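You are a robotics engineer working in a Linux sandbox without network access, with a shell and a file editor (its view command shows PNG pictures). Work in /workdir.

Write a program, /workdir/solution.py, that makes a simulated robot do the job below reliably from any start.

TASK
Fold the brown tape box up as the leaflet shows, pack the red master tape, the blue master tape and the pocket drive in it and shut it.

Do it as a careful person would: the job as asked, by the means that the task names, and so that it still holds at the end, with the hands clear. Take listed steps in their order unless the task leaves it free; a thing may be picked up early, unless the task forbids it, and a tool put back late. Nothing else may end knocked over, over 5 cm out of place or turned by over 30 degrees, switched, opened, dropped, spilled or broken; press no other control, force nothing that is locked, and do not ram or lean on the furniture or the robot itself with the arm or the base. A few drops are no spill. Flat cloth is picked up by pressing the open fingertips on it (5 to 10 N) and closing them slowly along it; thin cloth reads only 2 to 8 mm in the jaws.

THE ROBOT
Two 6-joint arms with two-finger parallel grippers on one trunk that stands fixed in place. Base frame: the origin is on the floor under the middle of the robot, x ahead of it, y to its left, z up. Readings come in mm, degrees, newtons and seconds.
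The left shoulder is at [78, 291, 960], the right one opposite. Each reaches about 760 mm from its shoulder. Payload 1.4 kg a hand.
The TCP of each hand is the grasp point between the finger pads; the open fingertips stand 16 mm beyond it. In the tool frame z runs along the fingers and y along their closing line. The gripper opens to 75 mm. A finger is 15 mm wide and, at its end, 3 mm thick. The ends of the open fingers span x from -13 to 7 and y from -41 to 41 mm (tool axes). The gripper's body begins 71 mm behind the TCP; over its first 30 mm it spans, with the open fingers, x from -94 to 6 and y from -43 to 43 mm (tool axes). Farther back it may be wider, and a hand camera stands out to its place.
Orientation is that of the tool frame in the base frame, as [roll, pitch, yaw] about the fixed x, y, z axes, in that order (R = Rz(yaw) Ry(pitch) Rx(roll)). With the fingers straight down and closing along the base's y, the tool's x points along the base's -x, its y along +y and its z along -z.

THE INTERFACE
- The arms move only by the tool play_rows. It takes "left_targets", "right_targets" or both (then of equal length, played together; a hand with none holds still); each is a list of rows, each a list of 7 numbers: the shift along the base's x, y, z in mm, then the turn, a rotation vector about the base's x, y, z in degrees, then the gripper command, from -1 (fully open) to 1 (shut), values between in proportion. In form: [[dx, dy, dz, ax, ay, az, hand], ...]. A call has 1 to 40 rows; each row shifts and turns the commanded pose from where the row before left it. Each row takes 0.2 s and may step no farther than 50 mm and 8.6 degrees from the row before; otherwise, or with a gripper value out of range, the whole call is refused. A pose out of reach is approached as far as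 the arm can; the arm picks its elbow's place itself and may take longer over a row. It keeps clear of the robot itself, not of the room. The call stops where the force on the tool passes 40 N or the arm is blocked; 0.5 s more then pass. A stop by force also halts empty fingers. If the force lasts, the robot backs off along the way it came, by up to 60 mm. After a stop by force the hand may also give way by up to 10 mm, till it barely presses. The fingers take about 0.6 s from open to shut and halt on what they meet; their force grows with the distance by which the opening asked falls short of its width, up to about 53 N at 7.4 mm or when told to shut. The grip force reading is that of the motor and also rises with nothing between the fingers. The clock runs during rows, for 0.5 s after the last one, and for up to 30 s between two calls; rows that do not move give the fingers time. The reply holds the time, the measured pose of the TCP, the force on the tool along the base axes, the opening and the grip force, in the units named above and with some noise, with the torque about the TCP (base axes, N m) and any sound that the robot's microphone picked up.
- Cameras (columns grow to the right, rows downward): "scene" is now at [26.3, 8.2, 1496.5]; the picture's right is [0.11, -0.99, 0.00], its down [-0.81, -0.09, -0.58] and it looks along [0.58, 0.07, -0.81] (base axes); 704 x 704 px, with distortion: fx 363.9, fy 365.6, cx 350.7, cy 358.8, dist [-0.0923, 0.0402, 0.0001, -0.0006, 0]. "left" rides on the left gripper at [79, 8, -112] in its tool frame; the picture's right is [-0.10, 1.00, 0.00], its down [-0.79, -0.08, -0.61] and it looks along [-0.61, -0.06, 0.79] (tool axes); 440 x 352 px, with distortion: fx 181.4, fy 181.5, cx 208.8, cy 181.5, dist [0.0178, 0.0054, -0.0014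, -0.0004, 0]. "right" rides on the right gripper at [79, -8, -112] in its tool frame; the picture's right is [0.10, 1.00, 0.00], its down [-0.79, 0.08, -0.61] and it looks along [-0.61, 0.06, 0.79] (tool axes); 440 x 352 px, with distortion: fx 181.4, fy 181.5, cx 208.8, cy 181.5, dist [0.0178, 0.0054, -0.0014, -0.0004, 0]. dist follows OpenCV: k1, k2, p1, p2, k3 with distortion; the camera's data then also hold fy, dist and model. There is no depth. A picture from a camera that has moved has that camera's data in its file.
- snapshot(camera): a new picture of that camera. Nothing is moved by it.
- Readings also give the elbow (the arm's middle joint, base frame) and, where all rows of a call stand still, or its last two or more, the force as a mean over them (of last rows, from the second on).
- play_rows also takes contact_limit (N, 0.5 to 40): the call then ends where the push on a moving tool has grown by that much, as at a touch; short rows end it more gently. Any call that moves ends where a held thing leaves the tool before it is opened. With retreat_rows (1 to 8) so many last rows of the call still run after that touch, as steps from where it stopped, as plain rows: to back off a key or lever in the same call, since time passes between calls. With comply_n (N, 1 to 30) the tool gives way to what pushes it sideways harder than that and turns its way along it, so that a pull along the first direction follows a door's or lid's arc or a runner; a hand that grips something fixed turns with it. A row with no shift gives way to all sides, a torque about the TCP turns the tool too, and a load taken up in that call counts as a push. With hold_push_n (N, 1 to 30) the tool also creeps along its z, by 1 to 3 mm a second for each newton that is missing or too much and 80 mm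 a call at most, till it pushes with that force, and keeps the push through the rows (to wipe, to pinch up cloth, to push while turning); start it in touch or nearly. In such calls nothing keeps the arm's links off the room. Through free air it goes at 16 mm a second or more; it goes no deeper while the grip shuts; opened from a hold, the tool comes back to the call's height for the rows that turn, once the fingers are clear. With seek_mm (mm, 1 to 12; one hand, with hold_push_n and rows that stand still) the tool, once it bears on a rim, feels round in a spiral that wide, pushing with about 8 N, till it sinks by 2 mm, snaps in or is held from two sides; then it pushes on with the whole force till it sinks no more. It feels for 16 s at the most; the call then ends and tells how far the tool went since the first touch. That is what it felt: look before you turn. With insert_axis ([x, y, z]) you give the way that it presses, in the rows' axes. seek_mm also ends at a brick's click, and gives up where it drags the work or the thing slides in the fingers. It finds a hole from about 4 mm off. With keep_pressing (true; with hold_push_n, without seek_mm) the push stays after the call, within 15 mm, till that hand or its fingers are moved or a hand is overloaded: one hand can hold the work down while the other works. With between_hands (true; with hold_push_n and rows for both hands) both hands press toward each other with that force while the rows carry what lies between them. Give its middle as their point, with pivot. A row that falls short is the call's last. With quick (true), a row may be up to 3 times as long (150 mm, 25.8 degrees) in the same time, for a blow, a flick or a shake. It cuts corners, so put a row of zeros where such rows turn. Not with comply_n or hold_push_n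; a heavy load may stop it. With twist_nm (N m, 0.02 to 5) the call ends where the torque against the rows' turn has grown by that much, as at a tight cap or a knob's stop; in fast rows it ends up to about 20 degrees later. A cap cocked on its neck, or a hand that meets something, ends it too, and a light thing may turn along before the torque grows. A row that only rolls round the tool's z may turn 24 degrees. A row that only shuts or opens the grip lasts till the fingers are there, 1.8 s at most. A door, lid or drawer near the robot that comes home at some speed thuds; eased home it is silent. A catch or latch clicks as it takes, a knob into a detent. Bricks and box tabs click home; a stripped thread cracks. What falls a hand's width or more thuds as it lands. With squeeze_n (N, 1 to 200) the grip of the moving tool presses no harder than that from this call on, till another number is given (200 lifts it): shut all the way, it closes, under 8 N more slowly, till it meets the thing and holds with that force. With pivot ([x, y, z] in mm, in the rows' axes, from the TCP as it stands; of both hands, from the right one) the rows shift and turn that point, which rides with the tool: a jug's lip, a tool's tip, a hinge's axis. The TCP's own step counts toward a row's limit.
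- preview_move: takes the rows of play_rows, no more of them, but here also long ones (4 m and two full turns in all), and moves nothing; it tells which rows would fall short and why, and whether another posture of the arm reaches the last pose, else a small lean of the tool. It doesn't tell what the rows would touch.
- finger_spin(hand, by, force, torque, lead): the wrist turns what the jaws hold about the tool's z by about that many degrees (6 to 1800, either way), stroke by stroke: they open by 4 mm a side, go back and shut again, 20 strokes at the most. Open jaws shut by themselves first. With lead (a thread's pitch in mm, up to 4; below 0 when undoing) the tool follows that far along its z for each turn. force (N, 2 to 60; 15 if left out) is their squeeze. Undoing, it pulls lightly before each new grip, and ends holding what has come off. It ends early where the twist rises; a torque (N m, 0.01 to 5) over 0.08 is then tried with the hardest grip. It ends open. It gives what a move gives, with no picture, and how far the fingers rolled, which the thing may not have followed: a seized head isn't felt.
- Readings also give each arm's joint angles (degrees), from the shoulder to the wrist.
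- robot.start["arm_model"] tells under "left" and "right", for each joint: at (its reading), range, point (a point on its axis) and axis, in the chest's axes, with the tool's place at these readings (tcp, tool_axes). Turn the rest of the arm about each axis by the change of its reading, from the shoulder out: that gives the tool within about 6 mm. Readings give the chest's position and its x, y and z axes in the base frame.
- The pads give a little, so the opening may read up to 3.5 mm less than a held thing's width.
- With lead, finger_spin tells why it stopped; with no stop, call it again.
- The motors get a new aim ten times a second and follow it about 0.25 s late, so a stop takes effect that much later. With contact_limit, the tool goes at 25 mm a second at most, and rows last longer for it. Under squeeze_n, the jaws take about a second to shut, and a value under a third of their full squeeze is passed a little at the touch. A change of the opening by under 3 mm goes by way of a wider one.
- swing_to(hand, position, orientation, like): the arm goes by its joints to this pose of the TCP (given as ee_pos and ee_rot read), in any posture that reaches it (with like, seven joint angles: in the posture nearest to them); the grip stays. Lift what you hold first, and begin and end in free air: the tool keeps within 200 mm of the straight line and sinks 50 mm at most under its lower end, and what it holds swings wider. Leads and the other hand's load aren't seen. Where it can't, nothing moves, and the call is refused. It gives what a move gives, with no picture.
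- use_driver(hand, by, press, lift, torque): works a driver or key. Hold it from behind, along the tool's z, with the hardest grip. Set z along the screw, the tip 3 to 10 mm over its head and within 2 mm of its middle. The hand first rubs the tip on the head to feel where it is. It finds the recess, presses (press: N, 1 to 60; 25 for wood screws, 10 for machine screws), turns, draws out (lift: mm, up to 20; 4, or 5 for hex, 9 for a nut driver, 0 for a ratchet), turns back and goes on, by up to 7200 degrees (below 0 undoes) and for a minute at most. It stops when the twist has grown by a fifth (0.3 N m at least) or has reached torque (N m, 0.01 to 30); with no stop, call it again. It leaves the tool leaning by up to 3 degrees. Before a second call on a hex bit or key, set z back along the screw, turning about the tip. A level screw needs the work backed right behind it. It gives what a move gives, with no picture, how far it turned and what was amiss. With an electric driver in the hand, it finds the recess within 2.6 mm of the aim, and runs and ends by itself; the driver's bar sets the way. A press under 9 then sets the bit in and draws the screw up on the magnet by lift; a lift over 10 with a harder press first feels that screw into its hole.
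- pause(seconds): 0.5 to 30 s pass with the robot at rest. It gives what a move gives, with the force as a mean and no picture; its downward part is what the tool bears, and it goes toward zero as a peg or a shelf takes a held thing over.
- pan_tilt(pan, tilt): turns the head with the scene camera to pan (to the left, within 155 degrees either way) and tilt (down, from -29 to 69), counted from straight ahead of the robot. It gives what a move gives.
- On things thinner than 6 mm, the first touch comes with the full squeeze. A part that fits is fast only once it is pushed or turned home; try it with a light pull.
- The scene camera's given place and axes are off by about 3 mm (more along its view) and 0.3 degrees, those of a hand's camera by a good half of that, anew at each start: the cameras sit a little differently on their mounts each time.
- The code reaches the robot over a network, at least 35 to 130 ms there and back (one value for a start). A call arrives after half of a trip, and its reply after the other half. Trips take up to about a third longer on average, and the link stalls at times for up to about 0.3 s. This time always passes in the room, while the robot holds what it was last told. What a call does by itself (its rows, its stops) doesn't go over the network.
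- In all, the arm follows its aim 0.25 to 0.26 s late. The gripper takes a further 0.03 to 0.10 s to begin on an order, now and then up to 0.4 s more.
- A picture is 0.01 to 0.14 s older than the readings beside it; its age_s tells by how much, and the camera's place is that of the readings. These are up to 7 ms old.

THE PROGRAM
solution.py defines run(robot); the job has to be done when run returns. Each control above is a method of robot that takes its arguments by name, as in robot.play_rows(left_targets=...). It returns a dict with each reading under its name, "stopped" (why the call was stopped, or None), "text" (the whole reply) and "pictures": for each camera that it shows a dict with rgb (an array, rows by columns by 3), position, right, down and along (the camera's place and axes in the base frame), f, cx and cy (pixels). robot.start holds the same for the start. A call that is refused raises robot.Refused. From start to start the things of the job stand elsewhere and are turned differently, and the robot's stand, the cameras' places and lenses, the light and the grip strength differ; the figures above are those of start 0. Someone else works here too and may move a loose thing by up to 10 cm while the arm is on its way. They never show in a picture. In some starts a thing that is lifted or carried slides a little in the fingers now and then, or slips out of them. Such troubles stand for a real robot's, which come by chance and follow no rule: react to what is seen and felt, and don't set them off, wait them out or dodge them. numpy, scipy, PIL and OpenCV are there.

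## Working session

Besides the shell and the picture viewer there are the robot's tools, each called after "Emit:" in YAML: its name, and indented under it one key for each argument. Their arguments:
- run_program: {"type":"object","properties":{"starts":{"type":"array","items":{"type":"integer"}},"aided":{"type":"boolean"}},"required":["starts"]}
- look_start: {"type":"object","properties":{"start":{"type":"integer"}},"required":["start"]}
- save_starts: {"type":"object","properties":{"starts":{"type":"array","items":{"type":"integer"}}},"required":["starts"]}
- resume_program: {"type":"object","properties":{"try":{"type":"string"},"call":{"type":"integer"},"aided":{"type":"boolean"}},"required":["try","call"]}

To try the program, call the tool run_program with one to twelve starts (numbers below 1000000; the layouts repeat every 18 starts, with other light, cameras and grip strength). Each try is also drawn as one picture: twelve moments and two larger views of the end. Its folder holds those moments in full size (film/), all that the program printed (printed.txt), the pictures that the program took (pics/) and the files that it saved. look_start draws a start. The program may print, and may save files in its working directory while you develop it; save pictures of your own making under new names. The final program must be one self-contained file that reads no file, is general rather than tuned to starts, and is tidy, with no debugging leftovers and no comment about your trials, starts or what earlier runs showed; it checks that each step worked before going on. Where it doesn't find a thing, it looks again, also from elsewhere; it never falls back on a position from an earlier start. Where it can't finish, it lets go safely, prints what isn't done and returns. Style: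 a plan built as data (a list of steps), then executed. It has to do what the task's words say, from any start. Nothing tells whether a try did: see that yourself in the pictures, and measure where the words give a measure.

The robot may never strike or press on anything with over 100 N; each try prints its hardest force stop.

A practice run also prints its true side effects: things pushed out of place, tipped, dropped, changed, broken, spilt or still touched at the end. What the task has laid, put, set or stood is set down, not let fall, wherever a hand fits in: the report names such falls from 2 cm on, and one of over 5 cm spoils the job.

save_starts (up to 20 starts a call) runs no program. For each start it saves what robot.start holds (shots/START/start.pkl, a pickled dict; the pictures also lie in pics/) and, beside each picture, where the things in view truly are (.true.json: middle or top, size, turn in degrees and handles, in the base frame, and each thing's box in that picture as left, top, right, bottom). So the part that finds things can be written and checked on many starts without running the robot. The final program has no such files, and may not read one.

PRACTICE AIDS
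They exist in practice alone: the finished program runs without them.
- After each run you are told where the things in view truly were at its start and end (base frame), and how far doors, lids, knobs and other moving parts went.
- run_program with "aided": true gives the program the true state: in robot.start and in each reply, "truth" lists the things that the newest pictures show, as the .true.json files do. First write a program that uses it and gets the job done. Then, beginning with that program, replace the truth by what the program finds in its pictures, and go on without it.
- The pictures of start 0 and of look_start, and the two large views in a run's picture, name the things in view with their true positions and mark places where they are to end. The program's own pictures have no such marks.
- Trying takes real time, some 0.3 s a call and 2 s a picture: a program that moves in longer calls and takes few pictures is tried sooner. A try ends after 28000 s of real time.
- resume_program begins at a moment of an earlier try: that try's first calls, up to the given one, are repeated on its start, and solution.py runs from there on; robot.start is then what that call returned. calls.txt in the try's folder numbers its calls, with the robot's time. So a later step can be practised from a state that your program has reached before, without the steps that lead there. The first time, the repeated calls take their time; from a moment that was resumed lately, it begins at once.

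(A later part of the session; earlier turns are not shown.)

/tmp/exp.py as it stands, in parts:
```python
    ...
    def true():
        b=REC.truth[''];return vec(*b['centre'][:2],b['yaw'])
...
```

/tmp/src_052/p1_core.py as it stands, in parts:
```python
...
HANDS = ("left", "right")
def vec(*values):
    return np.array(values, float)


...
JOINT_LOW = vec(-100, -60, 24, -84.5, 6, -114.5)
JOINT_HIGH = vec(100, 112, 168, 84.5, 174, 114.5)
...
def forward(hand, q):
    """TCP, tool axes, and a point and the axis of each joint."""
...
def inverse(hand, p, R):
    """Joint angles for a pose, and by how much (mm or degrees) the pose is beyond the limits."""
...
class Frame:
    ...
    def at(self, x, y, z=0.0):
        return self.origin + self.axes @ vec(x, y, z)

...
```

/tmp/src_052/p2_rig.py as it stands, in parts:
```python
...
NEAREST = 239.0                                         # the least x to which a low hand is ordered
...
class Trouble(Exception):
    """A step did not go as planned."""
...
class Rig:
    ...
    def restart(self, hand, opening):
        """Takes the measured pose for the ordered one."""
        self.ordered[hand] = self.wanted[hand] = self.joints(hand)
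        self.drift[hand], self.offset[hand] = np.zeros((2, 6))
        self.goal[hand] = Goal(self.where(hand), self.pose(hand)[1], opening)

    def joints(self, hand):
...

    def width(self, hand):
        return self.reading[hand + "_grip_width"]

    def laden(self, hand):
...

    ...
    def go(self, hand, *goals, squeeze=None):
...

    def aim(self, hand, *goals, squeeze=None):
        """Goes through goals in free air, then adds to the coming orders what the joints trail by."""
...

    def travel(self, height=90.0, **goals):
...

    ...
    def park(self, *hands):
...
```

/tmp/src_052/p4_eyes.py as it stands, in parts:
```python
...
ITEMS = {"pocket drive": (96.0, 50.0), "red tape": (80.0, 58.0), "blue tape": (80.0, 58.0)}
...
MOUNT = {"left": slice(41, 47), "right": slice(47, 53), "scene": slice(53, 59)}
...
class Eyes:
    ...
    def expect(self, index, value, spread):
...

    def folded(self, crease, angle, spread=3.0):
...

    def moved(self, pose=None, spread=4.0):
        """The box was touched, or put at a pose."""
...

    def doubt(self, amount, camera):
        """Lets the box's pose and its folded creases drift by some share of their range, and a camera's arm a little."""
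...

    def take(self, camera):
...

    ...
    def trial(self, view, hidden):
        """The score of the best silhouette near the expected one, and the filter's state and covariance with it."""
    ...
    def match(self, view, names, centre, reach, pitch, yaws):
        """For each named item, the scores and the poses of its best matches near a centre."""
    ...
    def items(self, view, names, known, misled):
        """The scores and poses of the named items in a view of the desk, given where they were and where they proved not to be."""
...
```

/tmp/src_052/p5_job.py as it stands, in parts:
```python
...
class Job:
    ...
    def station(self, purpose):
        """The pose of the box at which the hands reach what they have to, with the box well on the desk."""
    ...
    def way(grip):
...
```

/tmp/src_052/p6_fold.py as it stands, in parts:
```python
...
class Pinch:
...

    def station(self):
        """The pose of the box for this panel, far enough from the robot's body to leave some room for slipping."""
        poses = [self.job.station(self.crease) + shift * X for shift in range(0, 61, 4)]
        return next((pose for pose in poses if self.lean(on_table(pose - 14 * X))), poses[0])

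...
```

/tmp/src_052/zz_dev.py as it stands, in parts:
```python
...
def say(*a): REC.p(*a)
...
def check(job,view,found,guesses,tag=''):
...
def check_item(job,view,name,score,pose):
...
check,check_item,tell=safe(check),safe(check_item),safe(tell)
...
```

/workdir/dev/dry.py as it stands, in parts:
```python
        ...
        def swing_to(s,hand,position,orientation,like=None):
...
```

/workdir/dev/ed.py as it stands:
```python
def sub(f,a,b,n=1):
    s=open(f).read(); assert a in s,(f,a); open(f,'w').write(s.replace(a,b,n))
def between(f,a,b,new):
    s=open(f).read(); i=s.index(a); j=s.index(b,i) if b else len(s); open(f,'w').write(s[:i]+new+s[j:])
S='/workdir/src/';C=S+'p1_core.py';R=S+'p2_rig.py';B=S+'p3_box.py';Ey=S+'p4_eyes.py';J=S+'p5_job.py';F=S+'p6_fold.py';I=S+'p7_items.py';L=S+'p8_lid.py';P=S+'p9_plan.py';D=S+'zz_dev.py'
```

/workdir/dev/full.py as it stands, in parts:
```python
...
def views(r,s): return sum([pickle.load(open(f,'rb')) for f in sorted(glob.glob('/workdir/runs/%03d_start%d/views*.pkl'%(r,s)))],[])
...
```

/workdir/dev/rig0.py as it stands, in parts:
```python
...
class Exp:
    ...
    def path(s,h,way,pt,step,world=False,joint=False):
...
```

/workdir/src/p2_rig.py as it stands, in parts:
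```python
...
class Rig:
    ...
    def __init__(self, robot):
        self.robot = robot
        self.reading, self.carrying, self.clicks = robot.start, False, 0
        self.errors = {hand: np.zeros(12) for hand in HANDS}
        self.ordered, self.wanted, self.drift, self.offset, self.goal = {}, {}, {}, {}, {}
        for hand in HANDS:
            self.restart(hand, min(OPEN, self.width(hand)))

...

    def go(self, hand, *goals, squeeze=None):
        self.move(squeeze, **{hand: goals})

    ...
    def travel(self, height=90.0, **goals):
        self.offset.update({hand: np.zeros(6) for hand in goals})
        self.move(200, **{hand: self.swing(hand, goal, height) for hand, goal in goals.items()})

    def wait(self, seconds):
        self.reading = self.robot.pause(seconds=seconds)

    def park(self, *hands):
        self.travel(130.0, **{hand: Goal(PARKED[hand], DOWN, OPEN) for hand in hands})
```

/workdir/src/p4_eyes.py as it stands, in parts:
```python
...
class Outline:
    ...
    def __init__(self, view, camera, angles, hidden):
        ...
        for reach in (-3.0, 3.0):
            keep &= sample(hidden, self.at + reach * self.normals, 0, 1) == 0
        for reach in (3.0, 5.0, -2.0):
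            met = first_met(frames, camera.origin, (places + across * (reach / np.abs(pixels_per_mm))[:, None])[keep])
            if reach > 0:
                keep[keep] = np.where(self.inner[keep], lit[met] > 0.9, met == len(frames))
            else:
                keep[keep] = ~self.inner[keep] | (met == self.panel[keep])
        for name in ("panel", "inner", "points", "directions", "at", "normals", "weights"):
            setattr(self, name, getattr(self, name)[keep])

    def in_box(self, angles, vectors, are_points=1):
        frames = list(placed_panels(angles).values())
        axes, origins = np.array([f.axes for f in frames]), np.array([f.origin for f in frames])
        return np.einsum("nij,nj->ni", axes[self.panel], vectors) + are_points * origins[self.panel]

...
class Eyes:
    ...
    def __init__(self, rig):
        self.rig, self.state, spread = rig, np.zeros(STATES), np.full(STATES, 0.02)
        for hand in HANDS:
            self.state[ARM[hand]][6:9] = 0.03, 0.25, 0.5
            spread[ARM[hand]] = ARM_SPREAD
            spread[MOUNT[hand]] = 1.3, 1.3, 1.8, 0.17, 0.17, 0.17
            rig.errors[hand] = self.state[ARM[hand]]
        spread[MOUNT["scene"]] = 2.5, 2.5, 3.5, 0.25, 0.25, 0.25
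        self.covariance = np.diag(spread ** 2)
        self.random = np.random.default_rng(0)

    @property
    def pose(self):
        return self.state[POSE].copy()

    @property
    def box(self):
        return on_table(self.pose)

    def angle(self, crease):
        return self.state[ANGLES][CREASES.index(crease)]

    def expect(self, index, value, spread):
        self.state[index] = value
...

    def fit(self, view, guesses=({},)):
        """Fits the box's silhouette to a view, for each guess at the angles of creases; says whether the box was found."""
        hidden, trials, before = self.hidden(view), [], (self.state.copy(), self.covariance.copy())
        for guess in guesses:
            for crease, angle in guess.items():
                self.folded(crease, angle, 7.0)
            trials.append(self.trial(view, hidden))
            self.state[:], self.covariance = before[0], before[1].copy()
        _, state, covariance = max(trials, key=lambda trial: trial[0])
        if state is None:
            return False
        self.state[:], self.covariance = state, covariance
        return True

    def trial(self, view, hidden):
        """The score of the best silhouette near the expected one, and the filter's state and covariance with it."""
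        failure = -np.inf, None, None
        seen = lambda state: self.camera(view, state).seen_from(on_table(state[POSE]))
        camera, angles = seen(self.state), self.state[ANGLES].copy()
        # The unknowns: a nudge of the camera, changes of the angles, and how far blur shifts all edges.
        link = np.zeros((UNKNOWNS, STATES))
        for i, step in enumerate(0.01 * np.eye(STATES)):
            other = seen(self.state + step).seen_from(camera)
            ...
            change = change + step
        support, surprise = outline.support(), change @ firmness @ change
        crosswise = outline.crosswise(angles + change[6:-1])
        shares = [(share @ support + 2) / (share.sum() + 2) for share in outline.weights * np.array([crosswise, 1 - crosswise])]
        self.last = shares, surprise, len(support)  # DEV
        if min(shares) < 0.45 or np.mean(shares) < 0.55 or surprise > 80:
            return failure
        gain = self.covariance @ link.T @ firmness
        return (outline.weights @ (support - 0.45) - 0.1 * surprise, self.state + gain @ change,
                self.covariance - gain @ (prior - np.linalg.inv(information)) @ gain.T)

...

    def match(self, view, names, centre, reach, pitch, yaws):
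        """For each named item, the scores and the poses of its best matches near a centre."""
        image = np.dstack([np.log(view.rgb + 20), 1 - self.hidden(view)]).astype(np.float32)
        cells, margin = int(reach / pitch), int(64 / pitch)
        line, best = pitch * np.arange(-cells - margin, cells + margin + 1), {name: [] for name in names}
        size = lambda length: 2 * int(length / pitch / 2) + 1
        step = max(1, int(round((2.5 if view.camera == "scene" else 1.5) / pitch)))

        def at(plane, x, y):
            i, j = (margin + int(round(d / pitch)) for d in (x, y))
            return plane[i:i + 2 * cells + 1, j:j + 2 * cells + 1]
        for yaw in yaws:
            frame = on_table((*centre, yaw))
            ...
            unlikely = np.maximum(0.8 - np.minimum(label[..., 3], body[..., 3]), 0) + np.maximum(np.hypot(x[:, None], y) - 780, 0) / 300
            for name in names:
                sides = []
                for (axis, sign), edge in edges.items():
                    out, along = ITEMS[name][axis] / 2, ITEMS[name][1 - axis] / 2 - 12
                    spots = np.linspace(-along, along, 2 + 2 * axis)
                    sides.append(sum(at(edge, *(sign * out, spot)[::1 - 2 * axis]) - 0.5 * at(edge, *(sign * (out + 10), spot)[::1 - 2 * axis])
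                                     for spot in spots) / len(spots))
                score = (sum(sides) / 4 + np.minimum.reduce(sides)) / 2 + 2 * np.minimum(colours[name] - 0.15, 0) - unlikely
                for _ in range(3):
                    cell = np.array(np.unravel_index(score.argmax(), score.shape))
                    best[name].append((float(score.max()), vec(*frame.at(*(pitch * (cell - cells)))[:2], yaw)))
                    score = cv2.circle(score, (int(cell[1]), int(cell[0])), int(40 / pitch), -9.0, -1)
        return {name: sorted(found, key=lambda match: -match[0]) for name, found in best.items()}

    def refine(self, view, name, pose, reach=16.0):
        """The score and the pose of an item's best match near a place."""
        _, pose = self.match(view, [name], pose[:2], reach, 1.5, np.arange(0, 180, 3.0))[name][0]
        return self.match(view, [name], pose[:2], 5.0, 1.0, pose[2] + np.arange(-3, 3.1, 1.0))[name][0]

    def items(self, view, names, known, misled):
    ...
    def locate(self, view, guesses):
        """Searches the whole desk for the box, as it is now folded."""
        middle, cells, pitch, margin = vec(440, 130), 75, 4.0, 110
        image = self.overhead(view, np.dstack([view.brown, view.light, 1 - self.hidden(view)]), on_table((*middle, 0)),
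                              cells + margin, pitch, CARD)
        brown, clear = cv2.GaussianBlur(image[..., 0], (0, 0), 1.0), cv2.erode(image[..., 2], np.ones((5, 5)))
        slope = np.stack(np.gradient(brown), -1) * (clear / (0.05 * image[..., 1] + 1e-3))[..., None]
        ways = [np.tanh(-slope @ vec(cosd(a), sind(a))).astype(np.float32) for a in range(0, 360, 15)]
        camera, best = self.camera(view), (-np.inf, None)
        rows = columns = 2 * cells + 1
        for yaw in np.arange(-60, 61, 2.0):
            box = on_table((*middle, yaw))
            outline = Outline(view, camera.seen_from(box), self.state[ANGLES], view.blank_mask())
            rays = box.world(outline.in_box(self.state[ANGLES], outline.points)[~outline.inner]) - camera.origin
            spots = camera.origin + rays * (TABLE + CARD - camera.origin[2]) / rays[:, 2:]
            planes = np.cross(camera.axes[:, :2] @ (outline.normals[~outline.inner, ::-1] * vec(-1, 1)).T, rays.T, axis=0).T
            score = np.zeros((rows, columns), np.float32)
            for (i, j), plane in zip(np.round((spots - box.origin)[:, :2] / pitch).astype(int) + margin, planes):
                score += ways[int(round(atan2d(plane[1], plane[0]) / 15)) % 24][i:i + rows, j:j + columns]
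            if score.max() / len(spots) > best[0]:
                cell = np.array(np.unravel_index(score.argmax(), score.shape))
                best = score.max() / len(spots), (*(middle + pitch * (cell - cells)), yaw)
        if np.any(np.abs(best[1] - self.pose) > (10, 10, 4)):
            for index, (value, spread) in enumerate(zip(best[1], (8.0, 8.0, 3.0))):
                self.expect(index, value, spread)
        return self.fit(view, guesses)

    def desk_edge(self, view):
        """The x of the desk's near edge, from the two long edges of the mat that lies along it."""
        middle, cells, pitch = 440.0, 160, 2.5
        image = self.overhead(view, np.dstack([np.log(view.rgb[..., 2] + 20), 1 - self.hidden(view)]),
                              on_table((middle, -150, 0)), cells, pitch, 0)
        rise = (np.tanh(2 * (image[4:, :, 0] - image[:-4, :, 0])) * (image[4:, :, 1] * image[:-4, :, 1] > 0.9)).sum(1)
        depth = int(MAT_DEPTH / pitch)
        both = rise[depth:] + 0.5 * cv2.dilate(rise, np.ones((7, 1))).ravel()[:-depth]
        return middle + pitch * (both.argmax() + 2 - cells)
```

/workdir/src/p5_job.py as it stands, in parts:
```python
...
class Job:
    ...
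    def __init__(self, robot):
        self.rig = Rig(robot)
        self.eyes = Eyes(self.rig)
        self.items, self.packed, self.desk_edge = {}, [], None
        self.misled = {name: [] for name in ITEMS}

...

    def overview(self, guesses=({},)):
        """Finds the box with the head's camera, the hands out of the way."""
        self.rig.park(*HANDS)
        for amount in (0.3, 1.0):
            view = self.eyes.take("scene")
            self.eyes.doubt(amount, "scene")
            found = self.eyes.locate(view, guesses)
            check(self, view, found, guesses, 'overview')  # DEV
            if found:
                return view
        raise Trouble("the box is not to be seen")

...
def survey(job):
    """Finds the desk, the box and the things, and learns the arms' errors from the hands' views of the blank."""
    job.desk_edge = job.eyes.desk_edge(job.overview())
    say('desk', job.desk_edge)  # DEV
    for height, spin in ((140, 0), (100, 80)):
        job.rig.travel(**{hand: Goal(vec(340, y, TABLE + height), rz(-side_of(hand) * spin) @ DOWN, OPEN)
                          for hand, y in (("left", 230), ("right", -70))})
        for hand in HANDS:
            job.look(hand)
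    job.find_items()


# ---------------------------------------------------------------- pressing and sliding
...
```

```bash
cd /workdir; for s in 66 68; do echo "--- $s"; sed -n '/===== roll and lock/,/===== fold up the far wing/p' runs/052_start$s/log.txt | cut -c1-170 | head -48; done; echo; sed -n '/===== shut the lid/,$p' runs/052_start68/log.txt | cut -c1-170
```

```text
--- 66
#261 ===== roll and lock the front wall t=520 nFE=86 nS=80
#268 lifted l want [-64 -96  58] is [-65 -96  58] F [-2  1 -1] w2 box(385,117,21)8/9 nFE=90 
#269 under r want [ -10 -188   12] is [ -10 -190   10] F [-1 -1  0] w0 box(377,122,22)11/10 nFE=87 
#278 square l want [-35  45   1] is [-40  48   1] F [-1  0 21] w53 box(376,126,0)12/0 FW=6 WT=3 IW=2 nS=92 
#279 up r want [-10 -97  93] is [ -9 -90 100] F [-1 -2  1] w62 box(377,126,0)12/0 nFE=90 FW=90 WT=8 IW=7 fFE=91 
#280 f[0. 0.] r want [-10 -83  88] is [-10 -73  93] F [-3 -5  3] w62 WT=25 IW=14 fFE=94 
#281 f[-1. -1.] r want [-10 -74  78] is [ -9 -66  82] F [ 1 -1  6] w61 nFE=92 WT=35 IW=22 fFE=96 
#282 f[0. 0.] r want [-10 -69  68] is [ -8 -64  66] F [-1  1  5] w56 nFE=90 FW=89 WT=31 IW=55 fFE=93 
#283 f[-0. -0.] r want [-10 -66  60] is [ -8 -65  58] F [-1  1  6] w55 WT=28 IW=72 fFE=90 fS=80 
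#284 f[-0. -0.] r want [-10 -62  51] is [ -9 -63  50] F [-1  0  5] w52 WT=26 IW=87 
#285 f[0. 0.] r want [-10 -99  38] is [ -11 -100   31] F [-2 -3  5] w43 IW=100 fS=83 
#286   (the held thing left the tool;)
#287 f[0. 1.] r want [-10 -99  24] is [ -10 -100   26] F [-1 -3  7] w36 box(377,126,0)11/0 WT=29 IW=110 fS=84 
#288   (the held thing left the tool;)
#289   (the held thing left the tool;)
#290 f[0. 0.] r want [-10 -99  14] is [ -10 -100   12] F [-1 -2  2] w28 box(378,126,0)12/0 IW=125 fS=86 
#291   (the held thing left the tool;)
#292   (the held thing left the tool;)
#293 f[0. 0.] r want [-10 -99  10] is [ -9 -99  10] F [ 1 -3  2] w19 box(379,126,0)11/0 FW=90 WT=41 
#294 shut r want [-10 -99  10] is [ -9 -99   9] F [ 2 -1 -1] w8 WT=57 IW=122 
#298 shut r want [-10 -99  10] is [ -8 -98   9] F [-2 -3  0] w8 box(380,127,0)12/0 WT=60 IW=119 
#302 shut r want [-10 -99  10] is [ -7 -98   8] F [-1 -4 -1] w8 fS=88 
#306 shut r want [-10 -99  10] is [ -6 -98   8] F [-1 -3 -1] w8 box(380,128,0)12/0  
#311 off r want [-10 -94  80] is [-10 -93  78] F [ 3  2 -1] w26 nFE=88 FW=52 WT=34 IW=72 fFE=86 fS=79 
#312 top r want [-10 -81  48] is [-10 -77  59] F [ 1  4 19] w0 FW=55 IW=76 nS=90 fFE=92 
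#318 TROUBLE the inner wall did not lock box(382,128,0)12/0 nS=80
#326 look l    0.66 0.83 s2 n188 d[1.4 3.8 0. ] IW:49/72
#331   moved box(396,125,0)6/0 
#336 square l want [-35  45   1] is [-40  47   1] F [-1  0 21] w53 box(395,125,0)6/0 FW=51 IW=72 nS=92 fFE=86 
#339 look r    0.76 0.62 s2 n244 d[ 3.   5.6 -0.6] nS:81/92
#341 f[0. 0.] r want [-10 -94  60] is [-13 -90  61] F [-3 -1  7] w63 FW=67 WT=35 IW=74 fFE=109 fS=81 
#342 f[-0. -0.] r want [-10 -85  67] is [-13 -83  61] F [-1 -2  5] w62 nFE=89 FW=74 fFE=119 fS=84 
#343 f[-0.  0.] r want [-10 -74  71] is [-13 -76  60] F [-3 -3  3] w62 FW=77 fFE=123 fS=86 
#344 f[-0.  2.] r want [-10 -74  71] is [-12 -73  61] F [-2 -2  0] w62 FW=73 fFE=116 fS=84 
#345 f[-0.  3.] r want [-10 -74  71] is [-10 -71  63] F [ 1 -2  1] w62 FW=69 fFE=110 
#346 f[-0.  4.] r want [-10 -65  73] is [ -8 -60  68] F [-3 -3  1] w62 WT=34 IW=70 fFE=93 fS=79 
#347 f[0. 0.] r want [-10 -69  68] is [-17 -85  38] F [ 2  1 -1] w56 FW=47 fFE=86 
#348 f[1. 4.] r want [-10 -69  68] is [-15 -73  46] F [2 0 0] w56 FW=51 
#349 f[2. 7.] r want [-10 -69  68] is [-10 -66  60] F [ 0 -1 -2] w56 FW=64 
#350 f[1. 8.] r want [-10 -66  60] is [ -7 -64  60] F [-1 -1  0] w54 FW=70 IW=68 fFE=90 
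#351 f[1. 8.] r want [-10 -62  51] is [ -6 -62  56] F [-2 -3  1] w53 FW=72 WT=31 
#352 f[0. 0.] r want [-10 -99  38] is [  -7 -110   46] F [-1 -3 10] w49 FW=75 WT=6 IW=94 fFE=92 
#353 f[ 0. -2.] r want [-10 -99  38] is [  -6 -110   46] F [ 1 -2 12] w49  
#354 f[ 0. -3.] r want [-10 -99  38] is [  -6 -110   45] F [ 0 -2 13] w49  
#355 f[ 0. -5.] r want [-10 -99  24] is [  -6 -106   44] F [-1 -4 18] w49  
#356 f[ 0. -8.] r want [-10 -99  24] is [  -5 -106   44] F [ 2 -3 23] w49 IW=96 
#357 f[ 0. -8.] r want [-10 -99  24] is [  -6 -107   43] F [ 1 -2 22] w49 WT=8 
#358 f[ 0. -8.] r want [-10 -99  14] is [  -6 -107   41] F [-2 -5 21] w49 FW=69 WT=16 fFE=86 fS=84 
--- 68
#201 ===== roll and lock the front wall t=403 box(405,124,1)8/0 nS=84 nFE=86
#208 lifted l want [-64 -96  58] is [-62 -95  58] F [ 0 -1 -1] w2 box(404,121,20)8/9 nFE=90 
#209 under r want [ -10 -188   12] is [ -10 -190   10] F [ 3 -2 -2] w0 box(397,126,21)11/9 nFE=87 
#215 square l want [-35  45   1] is [-42  50   1] F [-3 -1 24] w56 box(396,130,0)11/0 nS=92 FW=5 WT=3 IW=2 
#216 up r want [-10 -97  93] is [-10 -90 101] F [-2 -1  1] w62 FW=90 nFE=90 WT=8 IW=6 fFE=90 
#217 f[0. 0.] r want [-10 -83  88] is [-11 -70  93] F [-3 -3  1] w62 WT=24 IW=14 
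#218 f[-1. -1.] r want [-10 -83  88] is [-10 -72  93] F [-1 -3  3] w62  
#219 f[-2. -2.] r want [-10 -83  88] is [-10 -71  90] F [-1 -1  4] w62 WT=27 
#220 f[-2. -2.] r want [-10 -74  78] is [-10 -66  73] F [0 0 5] w60 WT=50 fFE=93 
#221 f[0. 0.] r want [-10 -69  68] is [-10 -67  56] F [0 0 4] w56 FW=84 WT=83 fS=87 fFE=89 
#222 f[-0.  1.] r want [-10 -69  68] is [-10 -67  57] F [-2 -1  2] w56 IW=11 
#223 f[-0.  3.] r want [-10 -69  68] is [-10 -66  59] F [-1  0  3] w56  
#224 f[-0.  4.] r want [-10 -66  60] is [ -9 -67  57] F [-1 -2  4] w54 WT=85 IW=9 
#225 f[-0.  4.] r want [-10 -62  51] is [ -9 -66  56] F [-1 -2  5] w52 IW=12 
#226 f[0. 0.] r want [-10 -99  38] is [-13 -99  24] F [ 0 -1  4] w45 FW=90 WT=98 fS=90 IW=27 fFE=92 
#227 f[0. 2.] r want [-10 -99  38] is [-13 -99  24] F [-3 -3  1] w45  
#228 f[0. 4.] r want [-10 -99  38] is [-14 -99  24] F [-3 -2  0] w44  
#229   (the held thing left the tool;)
#230 f[0. 5.] r want [-10 -99  24] is [-13 -99  24] F [4 0 4] w35 box(397,130,0)11/0 IW=38 fFE=90 
#231   (the held thing left the tool;)
#232 f[0. 5.] r want [-10 -99  14] is [-12 -98  25] F [3 0 5] w28 IW=48 
#233 f[0. 4.] r want [-10 -99  14] is [-12 -98  25] F [-2 -4  4] w28  
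#234 f[0. 2.] r want [-10 -99  14] is [-12 -99  23] F [ 0 -2  6] w28  
#235 f[0. 0.] r want [-10 -99  10] is [-12 -98  24] F [-3 -4  7] w21 IW=60 
#236 f[ 0. -2.] r want [-10 -99  10] is [-12 -98  23] F [-4 -5  8] w21  
#237 f[ 0. -4.] r want [-10 -99  10] is [-13 -98  22] F [-1 -4 12] w21  
#238 shut r want [-10 -99  10] is [-12 -95  25] F [ 2 -3  5] w16 WT=80 fS=89 IW=87 
#242 shut r want [-10 -99  10] is [-12 -99  24] F [-1 -3  5] w9 WT=71 IW=109 
#246 shut r want [-10 -99  10] is [-11 -98  23] F [ 1 -2  5] w8 WT=82 IW=99 ['heard: click, click']
#248 off r want [-10 -95  80] is [ -9 -92  81] F [0 0 0] w26  
#249 top r want [-10 -81  48] is [-11 -82  44] F [ 1  3 15] w0 WT=84 IW=96 
#255 ===== fold up the far wing t=484 box(398,130,0)11/0 

#705 ===== shut the lid t=1304 
#708 look r    0.81 0.80 s4 n324 d[14.6 -6.3 -0.5] 
#709 clamp r want [  0 -94  32] is [ -1 -95  29] F [-2 -1  6] w9 IW=98 
#712 look l    0.76 0.83 s6 n199 d[16.1 -6.4 -1.4] 
#713 flap up l want [-20 214 202] is [-21 221 203] F [3 1 1] w2 box(392,15,1)0/0 lid=14 fl=82 
#714 flap off l want [-20 292 142] is [-22 292 142] F [-1  1  0] w34 box(394,16,1)-1/0 lid=-2 fl=95 
#715 under l want [-10 300  26] is [-12 299  27] F [ 1  1 -1] w0 box(394,16,0)-1/0 BW=14 
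#716 up l want [-10  93 207] is [-11  92 207] F [1 2 0] w0 BW=84 lid=11 
#717 118 l want [-10  27 191] is [-11  25 190] F [-2  2 -1] w0 BW=90 lid=28 
#719 down l want [-10 -11 165] is [-10 -12 164] F [-3  2 -1] w0 lid=46 fW=85 
#720 down l want [-10 -36 133] is [-10 -36 132] F [-2  2  0] w0 lid=60 fW=87 
#721 down l want [-10 -48 109] is [-10 -48 108] F [1 0 0] w0 lid=71 
#724 down l want [-10 -54  91] is [-11 -54  91] F [-3  2  0] w0 lid=77 
#725 down l want [-10 -56  81] is [-12 -57  80] F [-3  3  0] w0 lid=82 
#728 down l want [-10 -58  70] is [-12 -58  68] F [-2  2  1] w0 lid=86 
#729 down l want [-10 -59  56] is [-12 -59  56] F [-2  2  1] w0 lid=91 
#730 press l want [-10 -59  56] is [-11 -59  52] F [0 1 4] w0  
#731 press l want [-10 -59  56] is [-12 -58  50] F [-2  1 10] w0  
#732 press l want [-10 -59  56] is [-12 -58  49] F [ 2 -2 18] w0 fl=97 
#735 off l want [-10 -59 116] is [-12 -58 118] F [-3  4  0] w0 box(393,16,0)-1/0 BW=86 nBE=90 lid=74 
#740 look s  overview  0.70 0.64 s9 n575 d[ 33.7 -11.4   0.3] lid:88/57
#740 END lid=57
#740 wall 1254 sim 1366.7
```

```bash
cd /workdir; cat dev/full.py | head -80; python3 - <<'E'
import cv2,numpy as np
ims=[cv2.resize(cv2.imread(f'shots/{s}/pics/000_scene.png')[60:560,100:704],None,fx=0.9,fy=0.9) for s in (0,1,2,17)]
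cv2.imwrite('pics/a.png',np.vstack([np.hstack(ims[:2]),np.hstack(ims[2:])]))
E
```

```text
import pickle,glob,sys,types
for f in sorted(glob.glob('/workdir/src/p[0-9]*.py')): exec(compile(open(f).read(),f,'exec'))
np.set_printoptions(suppress=True,precision=1,linewidth=220)
def views(r,s): return sum([pickle.load(open(f,'rb')) for f in sorted(glob.glob('/workdir/runs/%03d_start%d/views*.pkl'%(r,s)))],[])
def mkjob(state=None,edge=250):
    st=pickle.load(open('/workdir/shots/0/start.pkl','rb'));j=Job(types.SimpleNamespace(start=st));j.desk_edge=edge
    if state is not None: j.eyes.state[:]=state
    return j
def say(*a): pass
class FakeRig(Rig):
    def __init__(s): s.errors={}
    def laden(s,h): return False
def mkview(d):
    rig=FakeRig();rig.reading={**{h+'_joint angles':np.insert(d['joints'][h],2,0) for h in HANDS},**{h+'_grip_width':d['openings'][h] for h in HANDS}}
    v=View(d['cam'],d['pic'],rig);v.laden=d['laden'];return v
def truepose(d): c,y=d['truth'][''];return vec(*c[:2],y)
def flatish(d): return d['truth'][''][0][2]<754
def trueangles(d): return np.array([d['truth'].get(n,0) for n in CREASES],float)
def reference(V,rounds=2):
    E=Eyes(FakeRig());vs=[(d,mkview(d)) for d in V if 'found' in d and flatish(d)];P0=E.covariance.copy()
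    for r in range(rounds):
        E.covariance=P0*(1 if r==0 else .3);ok=0
        for d,v in vs:
            if r==0 and not ok: E.state[17:]=vs[4][0]['state'][17:]
            for i,(a,s) in enumerate(zip(truepose(d),(.6,.6,.35))): E.expect(i,a,s)
            for n,a in zip(CREASES,trueangles(d)): E.folded(n,a,.7)
            ok+=E.fit(v)
    return E,ok,len(vs)
def relerr(d,ref,hand,state=None):
    state=d['state'] if state is None else state;q=d['joints'][hand]
    f=lambda s,p:(lambda t,R:on_table(p).local(t+R@TIP))(*true_pose(hand,q,s[ARM[hand]]))
    return f(state,state[:3])-f(ref,truepose(d))
def sheet(ims,n=4,f='/workdir/pics/a.png'):
    ims=list(ims)+[ims[0]*0]*(-len(ims)%n);cv2.imwrite(f,np.vstack([np.hstack(ims[i:i+n]) for i in range(0,len(ims),n)])[:,:,::-1])
def show(v,k=1.4,g=.7): return cv2.resize(((v.rgb/255.)**g*255).astype('uint8'),None,fx=k,fy=k,interpolation=cv2.INTER_CUBIC)
def crop(v,im,k): 
    if v.camera!='scene': return im[::-1,::-1].copy()
    h,w=round(352*k),round(440*k);return im[int(230*k):int(230*k)+h,int(60*k):int(60*k)+w].copy()
def draw(E,v,k=1.2,angles=None):
    im=show(v,k);o=E.outline(v,angles)
    for u,s,i in zip(o.at,o.support(),o.inner): cv2.circle(im,tuple(((u+.5)*k-.5).round().astype(int)),1,((0,255,0),(0,120,255))[int(i)] if s>.5 else (255,0,0),-1)
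    return crop(v,im,k)
def attruth(d,ref):
    E=Eyes(FakeRig());E.state[:]=ref;E.state[:3]=truepose(d);E.state[ANGLES]=trueangles(d);return E
def getref(r,s):
    import os;f='/workdir/runs/%03d_start%d/ref.pkl'%(r,s)
    if not os.path.exists(f): pickle.dump(reference([d for d in views(r,s) if 'found' in d][:70])[0].state,open(f,'wb'))
    return pickle.load(open(f,'rb'))
```

View /workdir/pics/a.png

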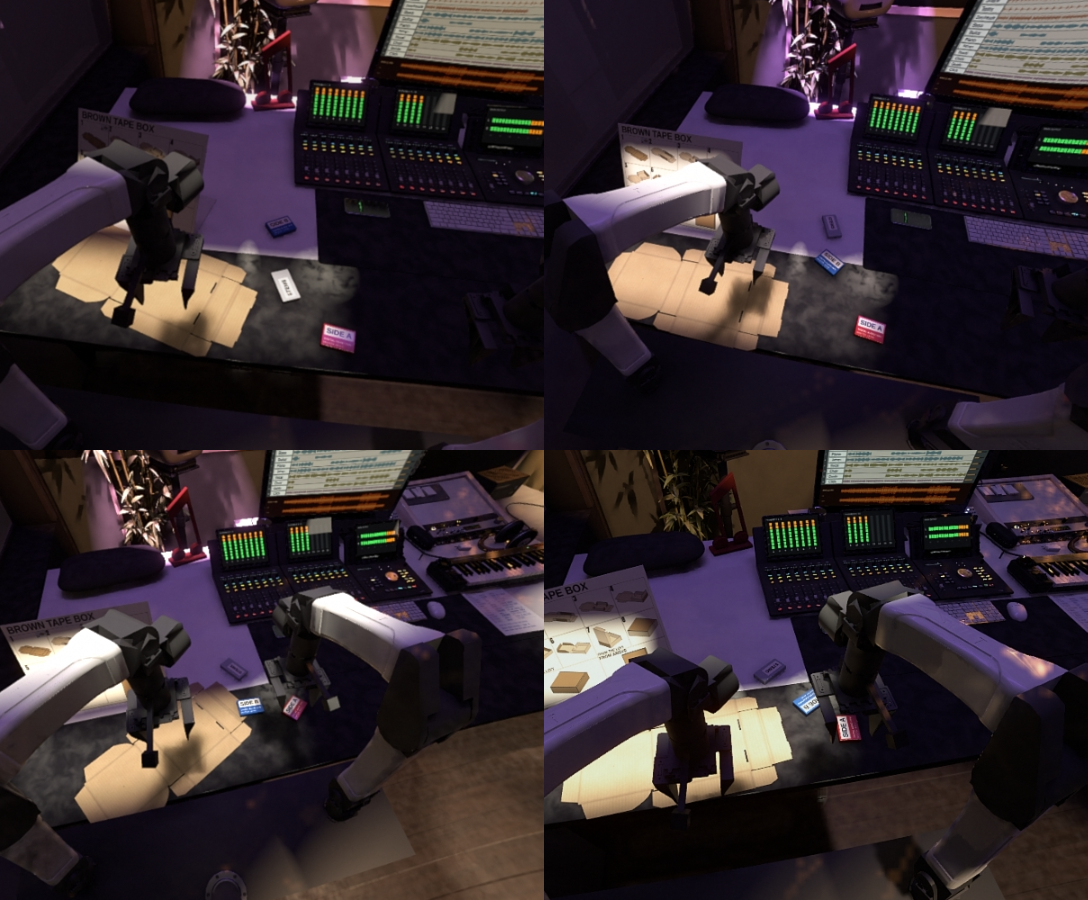

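```bash
cd /workdir; cat > /tmp/t1.py <<'E'
exec(open('/workdir/dev/full.py').read())
import json
EDGE={9:150,**{s:200 for s in(1,2,8,11,12,14)},4:250,16:250,6:350,17:350}
for S in range(18):
    T=json.load(open(f'/workdir/shots/{S}/pics/000_scene.true.json'))['things']
    b=[t for t in T if t['name']=='brown tape box'][0]
    print(S,EDGE.get(S,300),[(t['name'][:4],*np.round(t['centre'][:2]).astype(int).tolist(),round(t['yaw'])) for t in T if 'box' not in t['name'] or t is b])
E
python3 /tmp/t1.py; cat dev/replay.py; cat dev/its.py
```

```text
0 300 [('brow', 473, 196, -17), ('mast', 380, -229, -100), ('mast', 735, -81, -60), ('pock', 519, -97, 22)]
1 200 [('brow', 331, 238, -1), ('mast', 309, -217, -99), ('mast', 509, -84, -125), ('pock', 659, -80, -162)]
2 200 [('brow', 396, 18, 31), ('mast', 401, -340, -48), ('mast', 438, -197, -91), ('pock', 609, -185, 33)]
3 300 [('brow', 503, 188, 8), ('mast', 390, -104, 150), ('mast', 473, -275, 6), ('pock', 512, -102, -81)]
4 250 [('brow', 394, 42, 13), ('mast', 416, -272, -10), ('mast', 473, -385, -96), ('pock', 329, -387, -90)]
5 300 [('brow', 461, 178, -19), ('mast', 380, -98, 16), ('mast', 622, -43, -172), ('pock', 559, -134, -16)]
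6 350 [('brow', 478, 157, 3), ('mast', 557, -254, -25), ('mast', 648, -42, 125), ('pock', 460, -130, -90)]
7 300 [('brow', 472, 62, 14), ('mast', 368, -218, 171), ('mast', 503, -296, -176), ('pock', 621, -168, -153)]
8 200 [('brow', 341, 257, 13), ('mast', 255, -68, -76), ('mast', 389, -7, 40), ('pock', 542, -41, 97)]
9 150 [('brow', 299, 153, -14), ('mast', 229, -148, -53), ('mast', 291, -273, -155), ('pock', 460, -122, -17)]
10 300 [('brow', 530, 78, 27), ('mast', 407, -374, -90), ('mast', 476, -271, -92), ('pock', 603, -180, 155)]
11 200 [('brow', 345, 273, -25), ('mast', 404, -179, 56), ('mast', 376, -44, -145), ('pock', 517, -44, 165)]
12 200 [('brow', 363, 146, -14), ('mast', 302, -277, 100), ('mast', 303, -181, 171), ('pock', 416, -202, 146)]
13 300 [('brow', 535, 28, 28), ('mast', 396, -310, 153), ('mast', 507, -436, 161), ('pock', 591, -269, -122)]
14 200 [('brow', 331, 69, 7), ('mast', 359, -167, -66), ('mast', 283, -289, 136), ('pock', 508, -250, 91)]
15 300 [('brow', 537, 145, 27), ('mast', 456, -270, -42), ('mast', 650, -115, -119), ('pock', 450, -161, 171)]
16 250 [('brow', 425, 139, 21), ('mast', 351, -312, -113), ('mast', 351, -173, 123), ('pock', 569, -156, -60)]
17 350 [('brow', 497, 71, 4), ('mast', 485, -302, -7), ('mast', 592, -222, 120), ('pock', 731, -131, 126)]
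import sys;sys.path.insert(0,'/workdir/dev')
from full import *
def refit(d,guesses=None):
    E=Eyes(FakeRig());E.state[:]=d['prior'][0];E.covariance=d['prior'][1].astype(float);E.covariance=(E.covariance+E.covariance.T)/2+1e-6*np.eye(STATES);v=mkview(d)
    ok=E.fit(v,guesses or d['guesses']);return E,v,ok
import sys;sys.path.insert(0,'/workdir/dev')
from full import *
import json
from multiprocessing import Pool
def err(name,pose,T):
    T=[t for t in T if ('drive' in t['name'])==('drive' in name)]
    if not T: return None
    t=min(T,key=lambda t:np.hypot(*(pose[:2]-t['centre'][:2])));return np.r_[pose[:2]-t['centre'][:2],wrap(pose[2]-t['yaw'],180)]
def line(tag,E,v,T,names=list(ITEMS)):
    F=E.items(v,names,{},{n:[] for n in ITEMS});o=[]
    for n,(s,p) in F.items():
        e=err(n,p,T)
        if e is not None and (s<.42 or np.abs(e).max()>13): o.append('%s %.2f %s %s'%(n,s,p.round(),e.round()))
    return (tag,o)
def job(a):
    if a[0]=='shot':
        st=pickle.load(open('/workdir/shots/%d/start.pkl'%a[1],'rb'));j=Job(types.SimpleNamespace(start=st));v=View('scene',st['pictures']['scene'],j.rig)
        T=[t for t in json.load(open('/workdir/shots/%d/pics/000_scene.true.json'%a[1]))['things'] if 'tape' in t['name'] and 'box' not in t['name'] or 'drive' in t['name']]
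        return [line(a,j.eyes,v,T)]
    V=[d for d in views(*a) if d.get('item') and d['cam']=='scene'];ns=sorted({d['n'] for d in V});out=[]
    for n in ns[:1]+ns[1::max(1,len(ns)//3)][:3]:
        D=[d for d in V if d['n']==n];E=Eyes(FakeRig());E.state[:]=D[0]['state'];out.append(line((a,n),E,mkview(D[0]),D[0]['items'],[d['item'] for d in D]))
    return out
if __name__=='__main__':
    A=[(int(r),int(s)) for r,s in (re.findall(r'\d+',f.split('/')[-2]) for f in sorted(glob.glob('/workdir/runs/%s_*/views00.pkl'%sys.argv[1])))]
    cv2.setNumThreads(1);n=0
    for out in Pool(2).imap(job,A):
        for tag,o in out:
            n+=1
            if o: print(tag,o)
    print(n,'views')
```

```bash
cd /workdir; cat > /tmp/e1.py <<'E'
import sys;sys.path.insert(0,'/workdir/dev')
from ed import *
# ---- rig
sub(R,'''        self.reading, self.carrying, self.clicks = robot.start, False, 0
''','''        self.reading, self.carrying, self.clicks, self.adrift = robot.start, False, 0, set()
''')
sub(R,'''            if why:
                number''','''            if why:
                self.adrift.update(HANDS)
                number''')
between(R,'''        for hand in HANDS:
            q = np.clip(self.joints(hand), JOINT_LOW + 3''','''    def go(self''','''        for hand in HANDS:
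            tcp, axes, _, _ = forward(hand, np.clip(self.joints(hand), JOINT_LOW + 3, JOINT_HIGH - 3))
            self.anchor(hand, inverse(hand, vec(max(tcp[0], NEAREST + 6), tcp[1], tcp[2] + 8), axes)[0])
            ordered = self.ordered[hand]
            self.restart(hand, self.goal[hand].opening)
            self.ordered[hand] = ordered
        self.carrying = self.carrying and self.width("right") > 30

    def anchor(self, hand, q):
        """Orders joint angles outright: rows only shift the order, and an early end leaves that uncertain."""
        tcp, axes, _, _ = forward(hand, q)
        try:
            self.reading = self.robot.swing_to(hand=hand, position=tcp.tolist(), like=np.insert(q, 2, 0).tolist(),
                                               orientation=Rotation.from_matrix(axes).as_euler("xyz", degrees=True).tolist())
        except self.robot.Refused:
            say('  anchor refused', hand)  # DEV
            return
        self.ordered[hand] = q
        self.adrift.discard(hand)

''')
sub(R,'''for hand, goal in goals.items()})

    def wait''','''for hand, goal in goals.items()})
        for hand in goals:
            if hand in self.adrift and not self.laden(hand):
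                self.anchor(hand, np.clip(self.ordered[hand], JOINT_LOW + 1, JOINT_HIGH - 1))

    def wait''')
# ---- eyes
sub(Ey,'''        for name in ("panel", "inner", "points", "directions", "at", "normals", "weights"):
            setattr(self, name, getattr(self, name)[keep])
''','''        for name in ("panel", "inner", "points", "directions", "at", "normals", "weights"):
            setattr(self, name, getattr(self, name)[keep])
        # Points of several panels that fall on one edge count once.
        apart = self.at - self.at[:, None]
        across, along = (np.abs((apart * way[:, None]).sum(2)) for way in (self.normals, self.normals[:, ::-1] * vec(1, -1)))
        self.weights /= ((across < 1.5) & (along < 3 * scale[keep, None])).sum(1)
''')
between(Ey,'''    def fit(self, view''','''    def trial(self''','''    def trust_head(self):
        """Takes the head's camera as the reference from now on."""
        for index in range(MOUNT["scene"].start, MOUNT["scene"].stop):
            self.expect(index, self.state[index], 0.01)

    def fit(self, view, guesses=({},), poses=()):
        """Fits the box's silhouette to a view, for each guess at the angles of creases; says whether the box was found.

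        It is sought near its last pose and near the given ones.
        """
        hidden, trials, before = self.hidden(view), [], (self.state.copy(), self.covariance.copy())
        for pose in [(), *poses]:
            for guess in guesses:
                for index, (value, spread) in enumerate(zip(pose, (8.0, 8.0, 3.0))):
                    self.expect(index, value, spread)
                for crease, angle in guess.items():
                    self.folded(crease, angle, 5.0)
                trials.append(self.trial(view, hidden))
                self.state[:], self.covariance = before[0], before[1].copy()
        _, state, covariance = max(trials, key=lambda trial: trial[0])
        if state is None:
            return False
        self.state[:], self.covariance = state, covariance
        return True

''')
sub(Ey,'(support - 0.45) - 0.1 * surprise','(support - 0.45) - 0.25 * surprise')
sub(Ey,'''        camera, best = self.camera(view), (-np.inf, None)
''','''        camera, matches = self.camera(view), []
''')
between(Ey,'''            if score.max() / len(spots) > best[0]:''','''    def desk_edge''','''            cell = np.array(np.unravel_index(score.argmax(), score.shape))
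            matches.append((score.max() / len(spots), vec(*(middle + pitch * (cell - cells)), yaw)))
        matches.sort(key=lambda match: -match[0])
        poses = [self.pose]
        for score, pose in matches:
            if score > 0.85 * matches[0][0] and all(np.any(np.abs(pose - other) > (12, 12, 5)) for other in poses):
                poses.append(pose)
        return self.fit(view, guesses, poses[1:4])

''')
sub(Ey,'''    def match(self, view, names, centre, reach, pitch, yaws):
        """For each named item, the scores and the poses of its best matches near a centre."""''','''    def match(self, view, names, centre, reach, pitch, yaws):
        """For each named item, the scores and the poses of its best matches near a centre.

        Colour counts only in the head's view, since labels glare in the hands' views.
        """''')
sub(Ey,'''                score = (sum(sides) / 4 + np.minimum.reduce(sides)) / 2 + 2 * np.minimum(colours[name] - 0.15, 0) - unlikely
''','''                score = (sum(sides) / 4 + np.minimum.reduce(sides)) / 2 - unlikely
                score += 2 * (view.camera == "scene") * np.minimum(colours[name] - 0.15, 0)
''')
# ---- job
sub(J,'''        self.items, self.packed, self.desk_edge = {}, [], None
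''','''        self.items, self.packed, self.desk_edge, self.guesses = {}, [], None, [{}]
''')
between(J,'''    def overview(self''','''    def station(self''','''    def expect(self, *guesses):
        """The box is about to be worked on; its creases will be at one of these guesses when it is next seen."""
        self.guesses = list(guesses)
        self.eyes.moved()

    def see(self, camera, find, doubts):
        """Brings the box's pose, its creases and the arm's errors up to date with a camera's picture."""
        view = self.eyes.take(camera)
        for amount in doubts:
            self.eyes.doubt(amount, camera)
            found = find(view, self.guesses)
            check(self, view, found, self.guesses, 'overview' * (find == self.eyes.locate))  # DEV
            if found:
                self.guesses = [{}]
                return view
        raise Trouble("the box is not to be seen by the %s camera" % camera)

    def look(self, camera):
        self.see(camera, self.eyes.fit, (0.2, 1.0))

    def overview(self):
        """Finds the box with the head's camera, the hands out of the way."""
        self.rig.park(*HANDS)
        return self.see("scene", self.eyes.locate, (0.3, 1.0, 2.0))

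    def find_items(self):
        """Finds the things that are not yet packed."""
        names = [name for name in ITEMS if name not in self.packed]
        view = self.overview()
        for name, (score, pose) in self.eyes.items(view, names, self.items, self.misled).items():
            self.items[name] = pose
            check_item(self, view, name, score, self.items[name])  # DEV
            if score < 0.3:
                raise Trouble("the %s is not to be seen" % name)

    def approach(self, hand, aim, height=75.0, cameras=None):
        """Takes a hand to the goal that aim gives, and looks, until the box is seen where it was taken to be."""
        for _ in range(3):
            goal, guesses = aim(), self.guesses
            self.rig.travel(height, **{hand: goal})
            for camera in cameras or [hand]:
                self.guesses = guesses
                self.look(camera)
            if np.linalg.norm(aim().place - goal.place) < 15:
                return
        raise Trouble("the box does not keep still")

''')
sub(J,'''            job.look(hand)
    job.find_items()
''','''            job.look(hand)
    job.find_items()
    job.eyes.trust_head()
''')
E
python3 /tmp/e1.py; grep -n "guesses\|overview(\[" src/p[5-9]*.py | cut -c1-150
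```

```text
src/p5_job.py:11:        self.items, self.packed, self.desk_edge, self.guesses = {}, [], None, [{}]
src/p5_job.py:18:    def expect(self, *guesses):
src/p5_job.py:19:        """The box is about to be worked on; its creases will be at one of these guesses when it is next seen."""
src/p5_job.py:20:        self.guesses = list(guesses)
src/p5_job.py:28:            found = find(view, self.guesses)
src/p5_job.py:29:            check(self, view, found, self.guesses, 'overview' * (find == self.eyes.locate))  # DEV
src/p5_job.py:31:                self.guesses = [{}]
src/p5_job.py:56:            goal, guesses = aim(), self.guesses
src/p5_job.py:59:                self.guesses = guesses
src/p6_fold.py:209:        job.overview([FRONT_LOCKED, FRONT_SPRUNG])
```

```bash
cd /workdir; for d in runs/052_start*; do echo $d; grep -E "=====|lift from" $d/log.txt | sed -E 's/.*===== fold up the (.*) t=.*/\n \1:/; s/.*=====.*//; s/.*lift from ([0-9]+) tilt ([0-9]+): w ([0-9]+)>([0-9]+) \[ *(-?[0-9]+) +(-?[0-9]+) +(-?[0-9]+)\].*/\1(\5)/' | tr '\n' ' '; echo; done
```

```text
runs/052_start18
    far side: 0(-1) 9(1) 29(-6) 
runs/052_start20
    far side: 0(-2) 4(0) 18(-1) 37(1)   near side: 0(4) 10(2) 24(2) 40(1)     far wing: 0(-1) 1(0) 1(-1) 8(0) 16(-1) 27(-2) 15(-6) 14(-7) 12(-7) 12(-6) 11(-6) 11(-7) 11(-5) 11(-6) 10(-8) 10(-7) 10(-7) 10(-8) 13(-6) 10(-1) 17(0) 36(0)   near wing: 0(2) 1(2) 15(2) 34(1)   flap: 0(2) 18(0)  
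runs/052_start63
    far side: 0(0) 11(1) 17(0) 41(0)   near side: 1(5) 13(5) 26(2) 42(3)     far wing: 0(-1) 15(1) 19(0) 42(-1)   near wing: 
runs/052_start66
    far side: 0(-1) 3(0) 6(-2) 8(0) 33(0)   near side: 0(4) 0(3) 11(3) 24(2) 38(2)   
runs/052_start68
    far side: 0(-2) 10(0) 34(0)   near side: 0(5) 3(5) 12(4) 29(2) 41(3)     far wing: 0(-8) 4(-8) 6(-7) 7(-7) 7(-7) 7(-5) 7(-6) 8(-8) 7(-5) 7(-7) 7(-4) 23(-4) 14(-6) 12(-4) 13(-3) 32(-4)   near wing: 0(10) 0(12) 2(10) 32(4)   flap: 0(3) 14(2)     
runs/052_start71
    far side: 0(1) 9(-3) 12(1) 31(2) 
```

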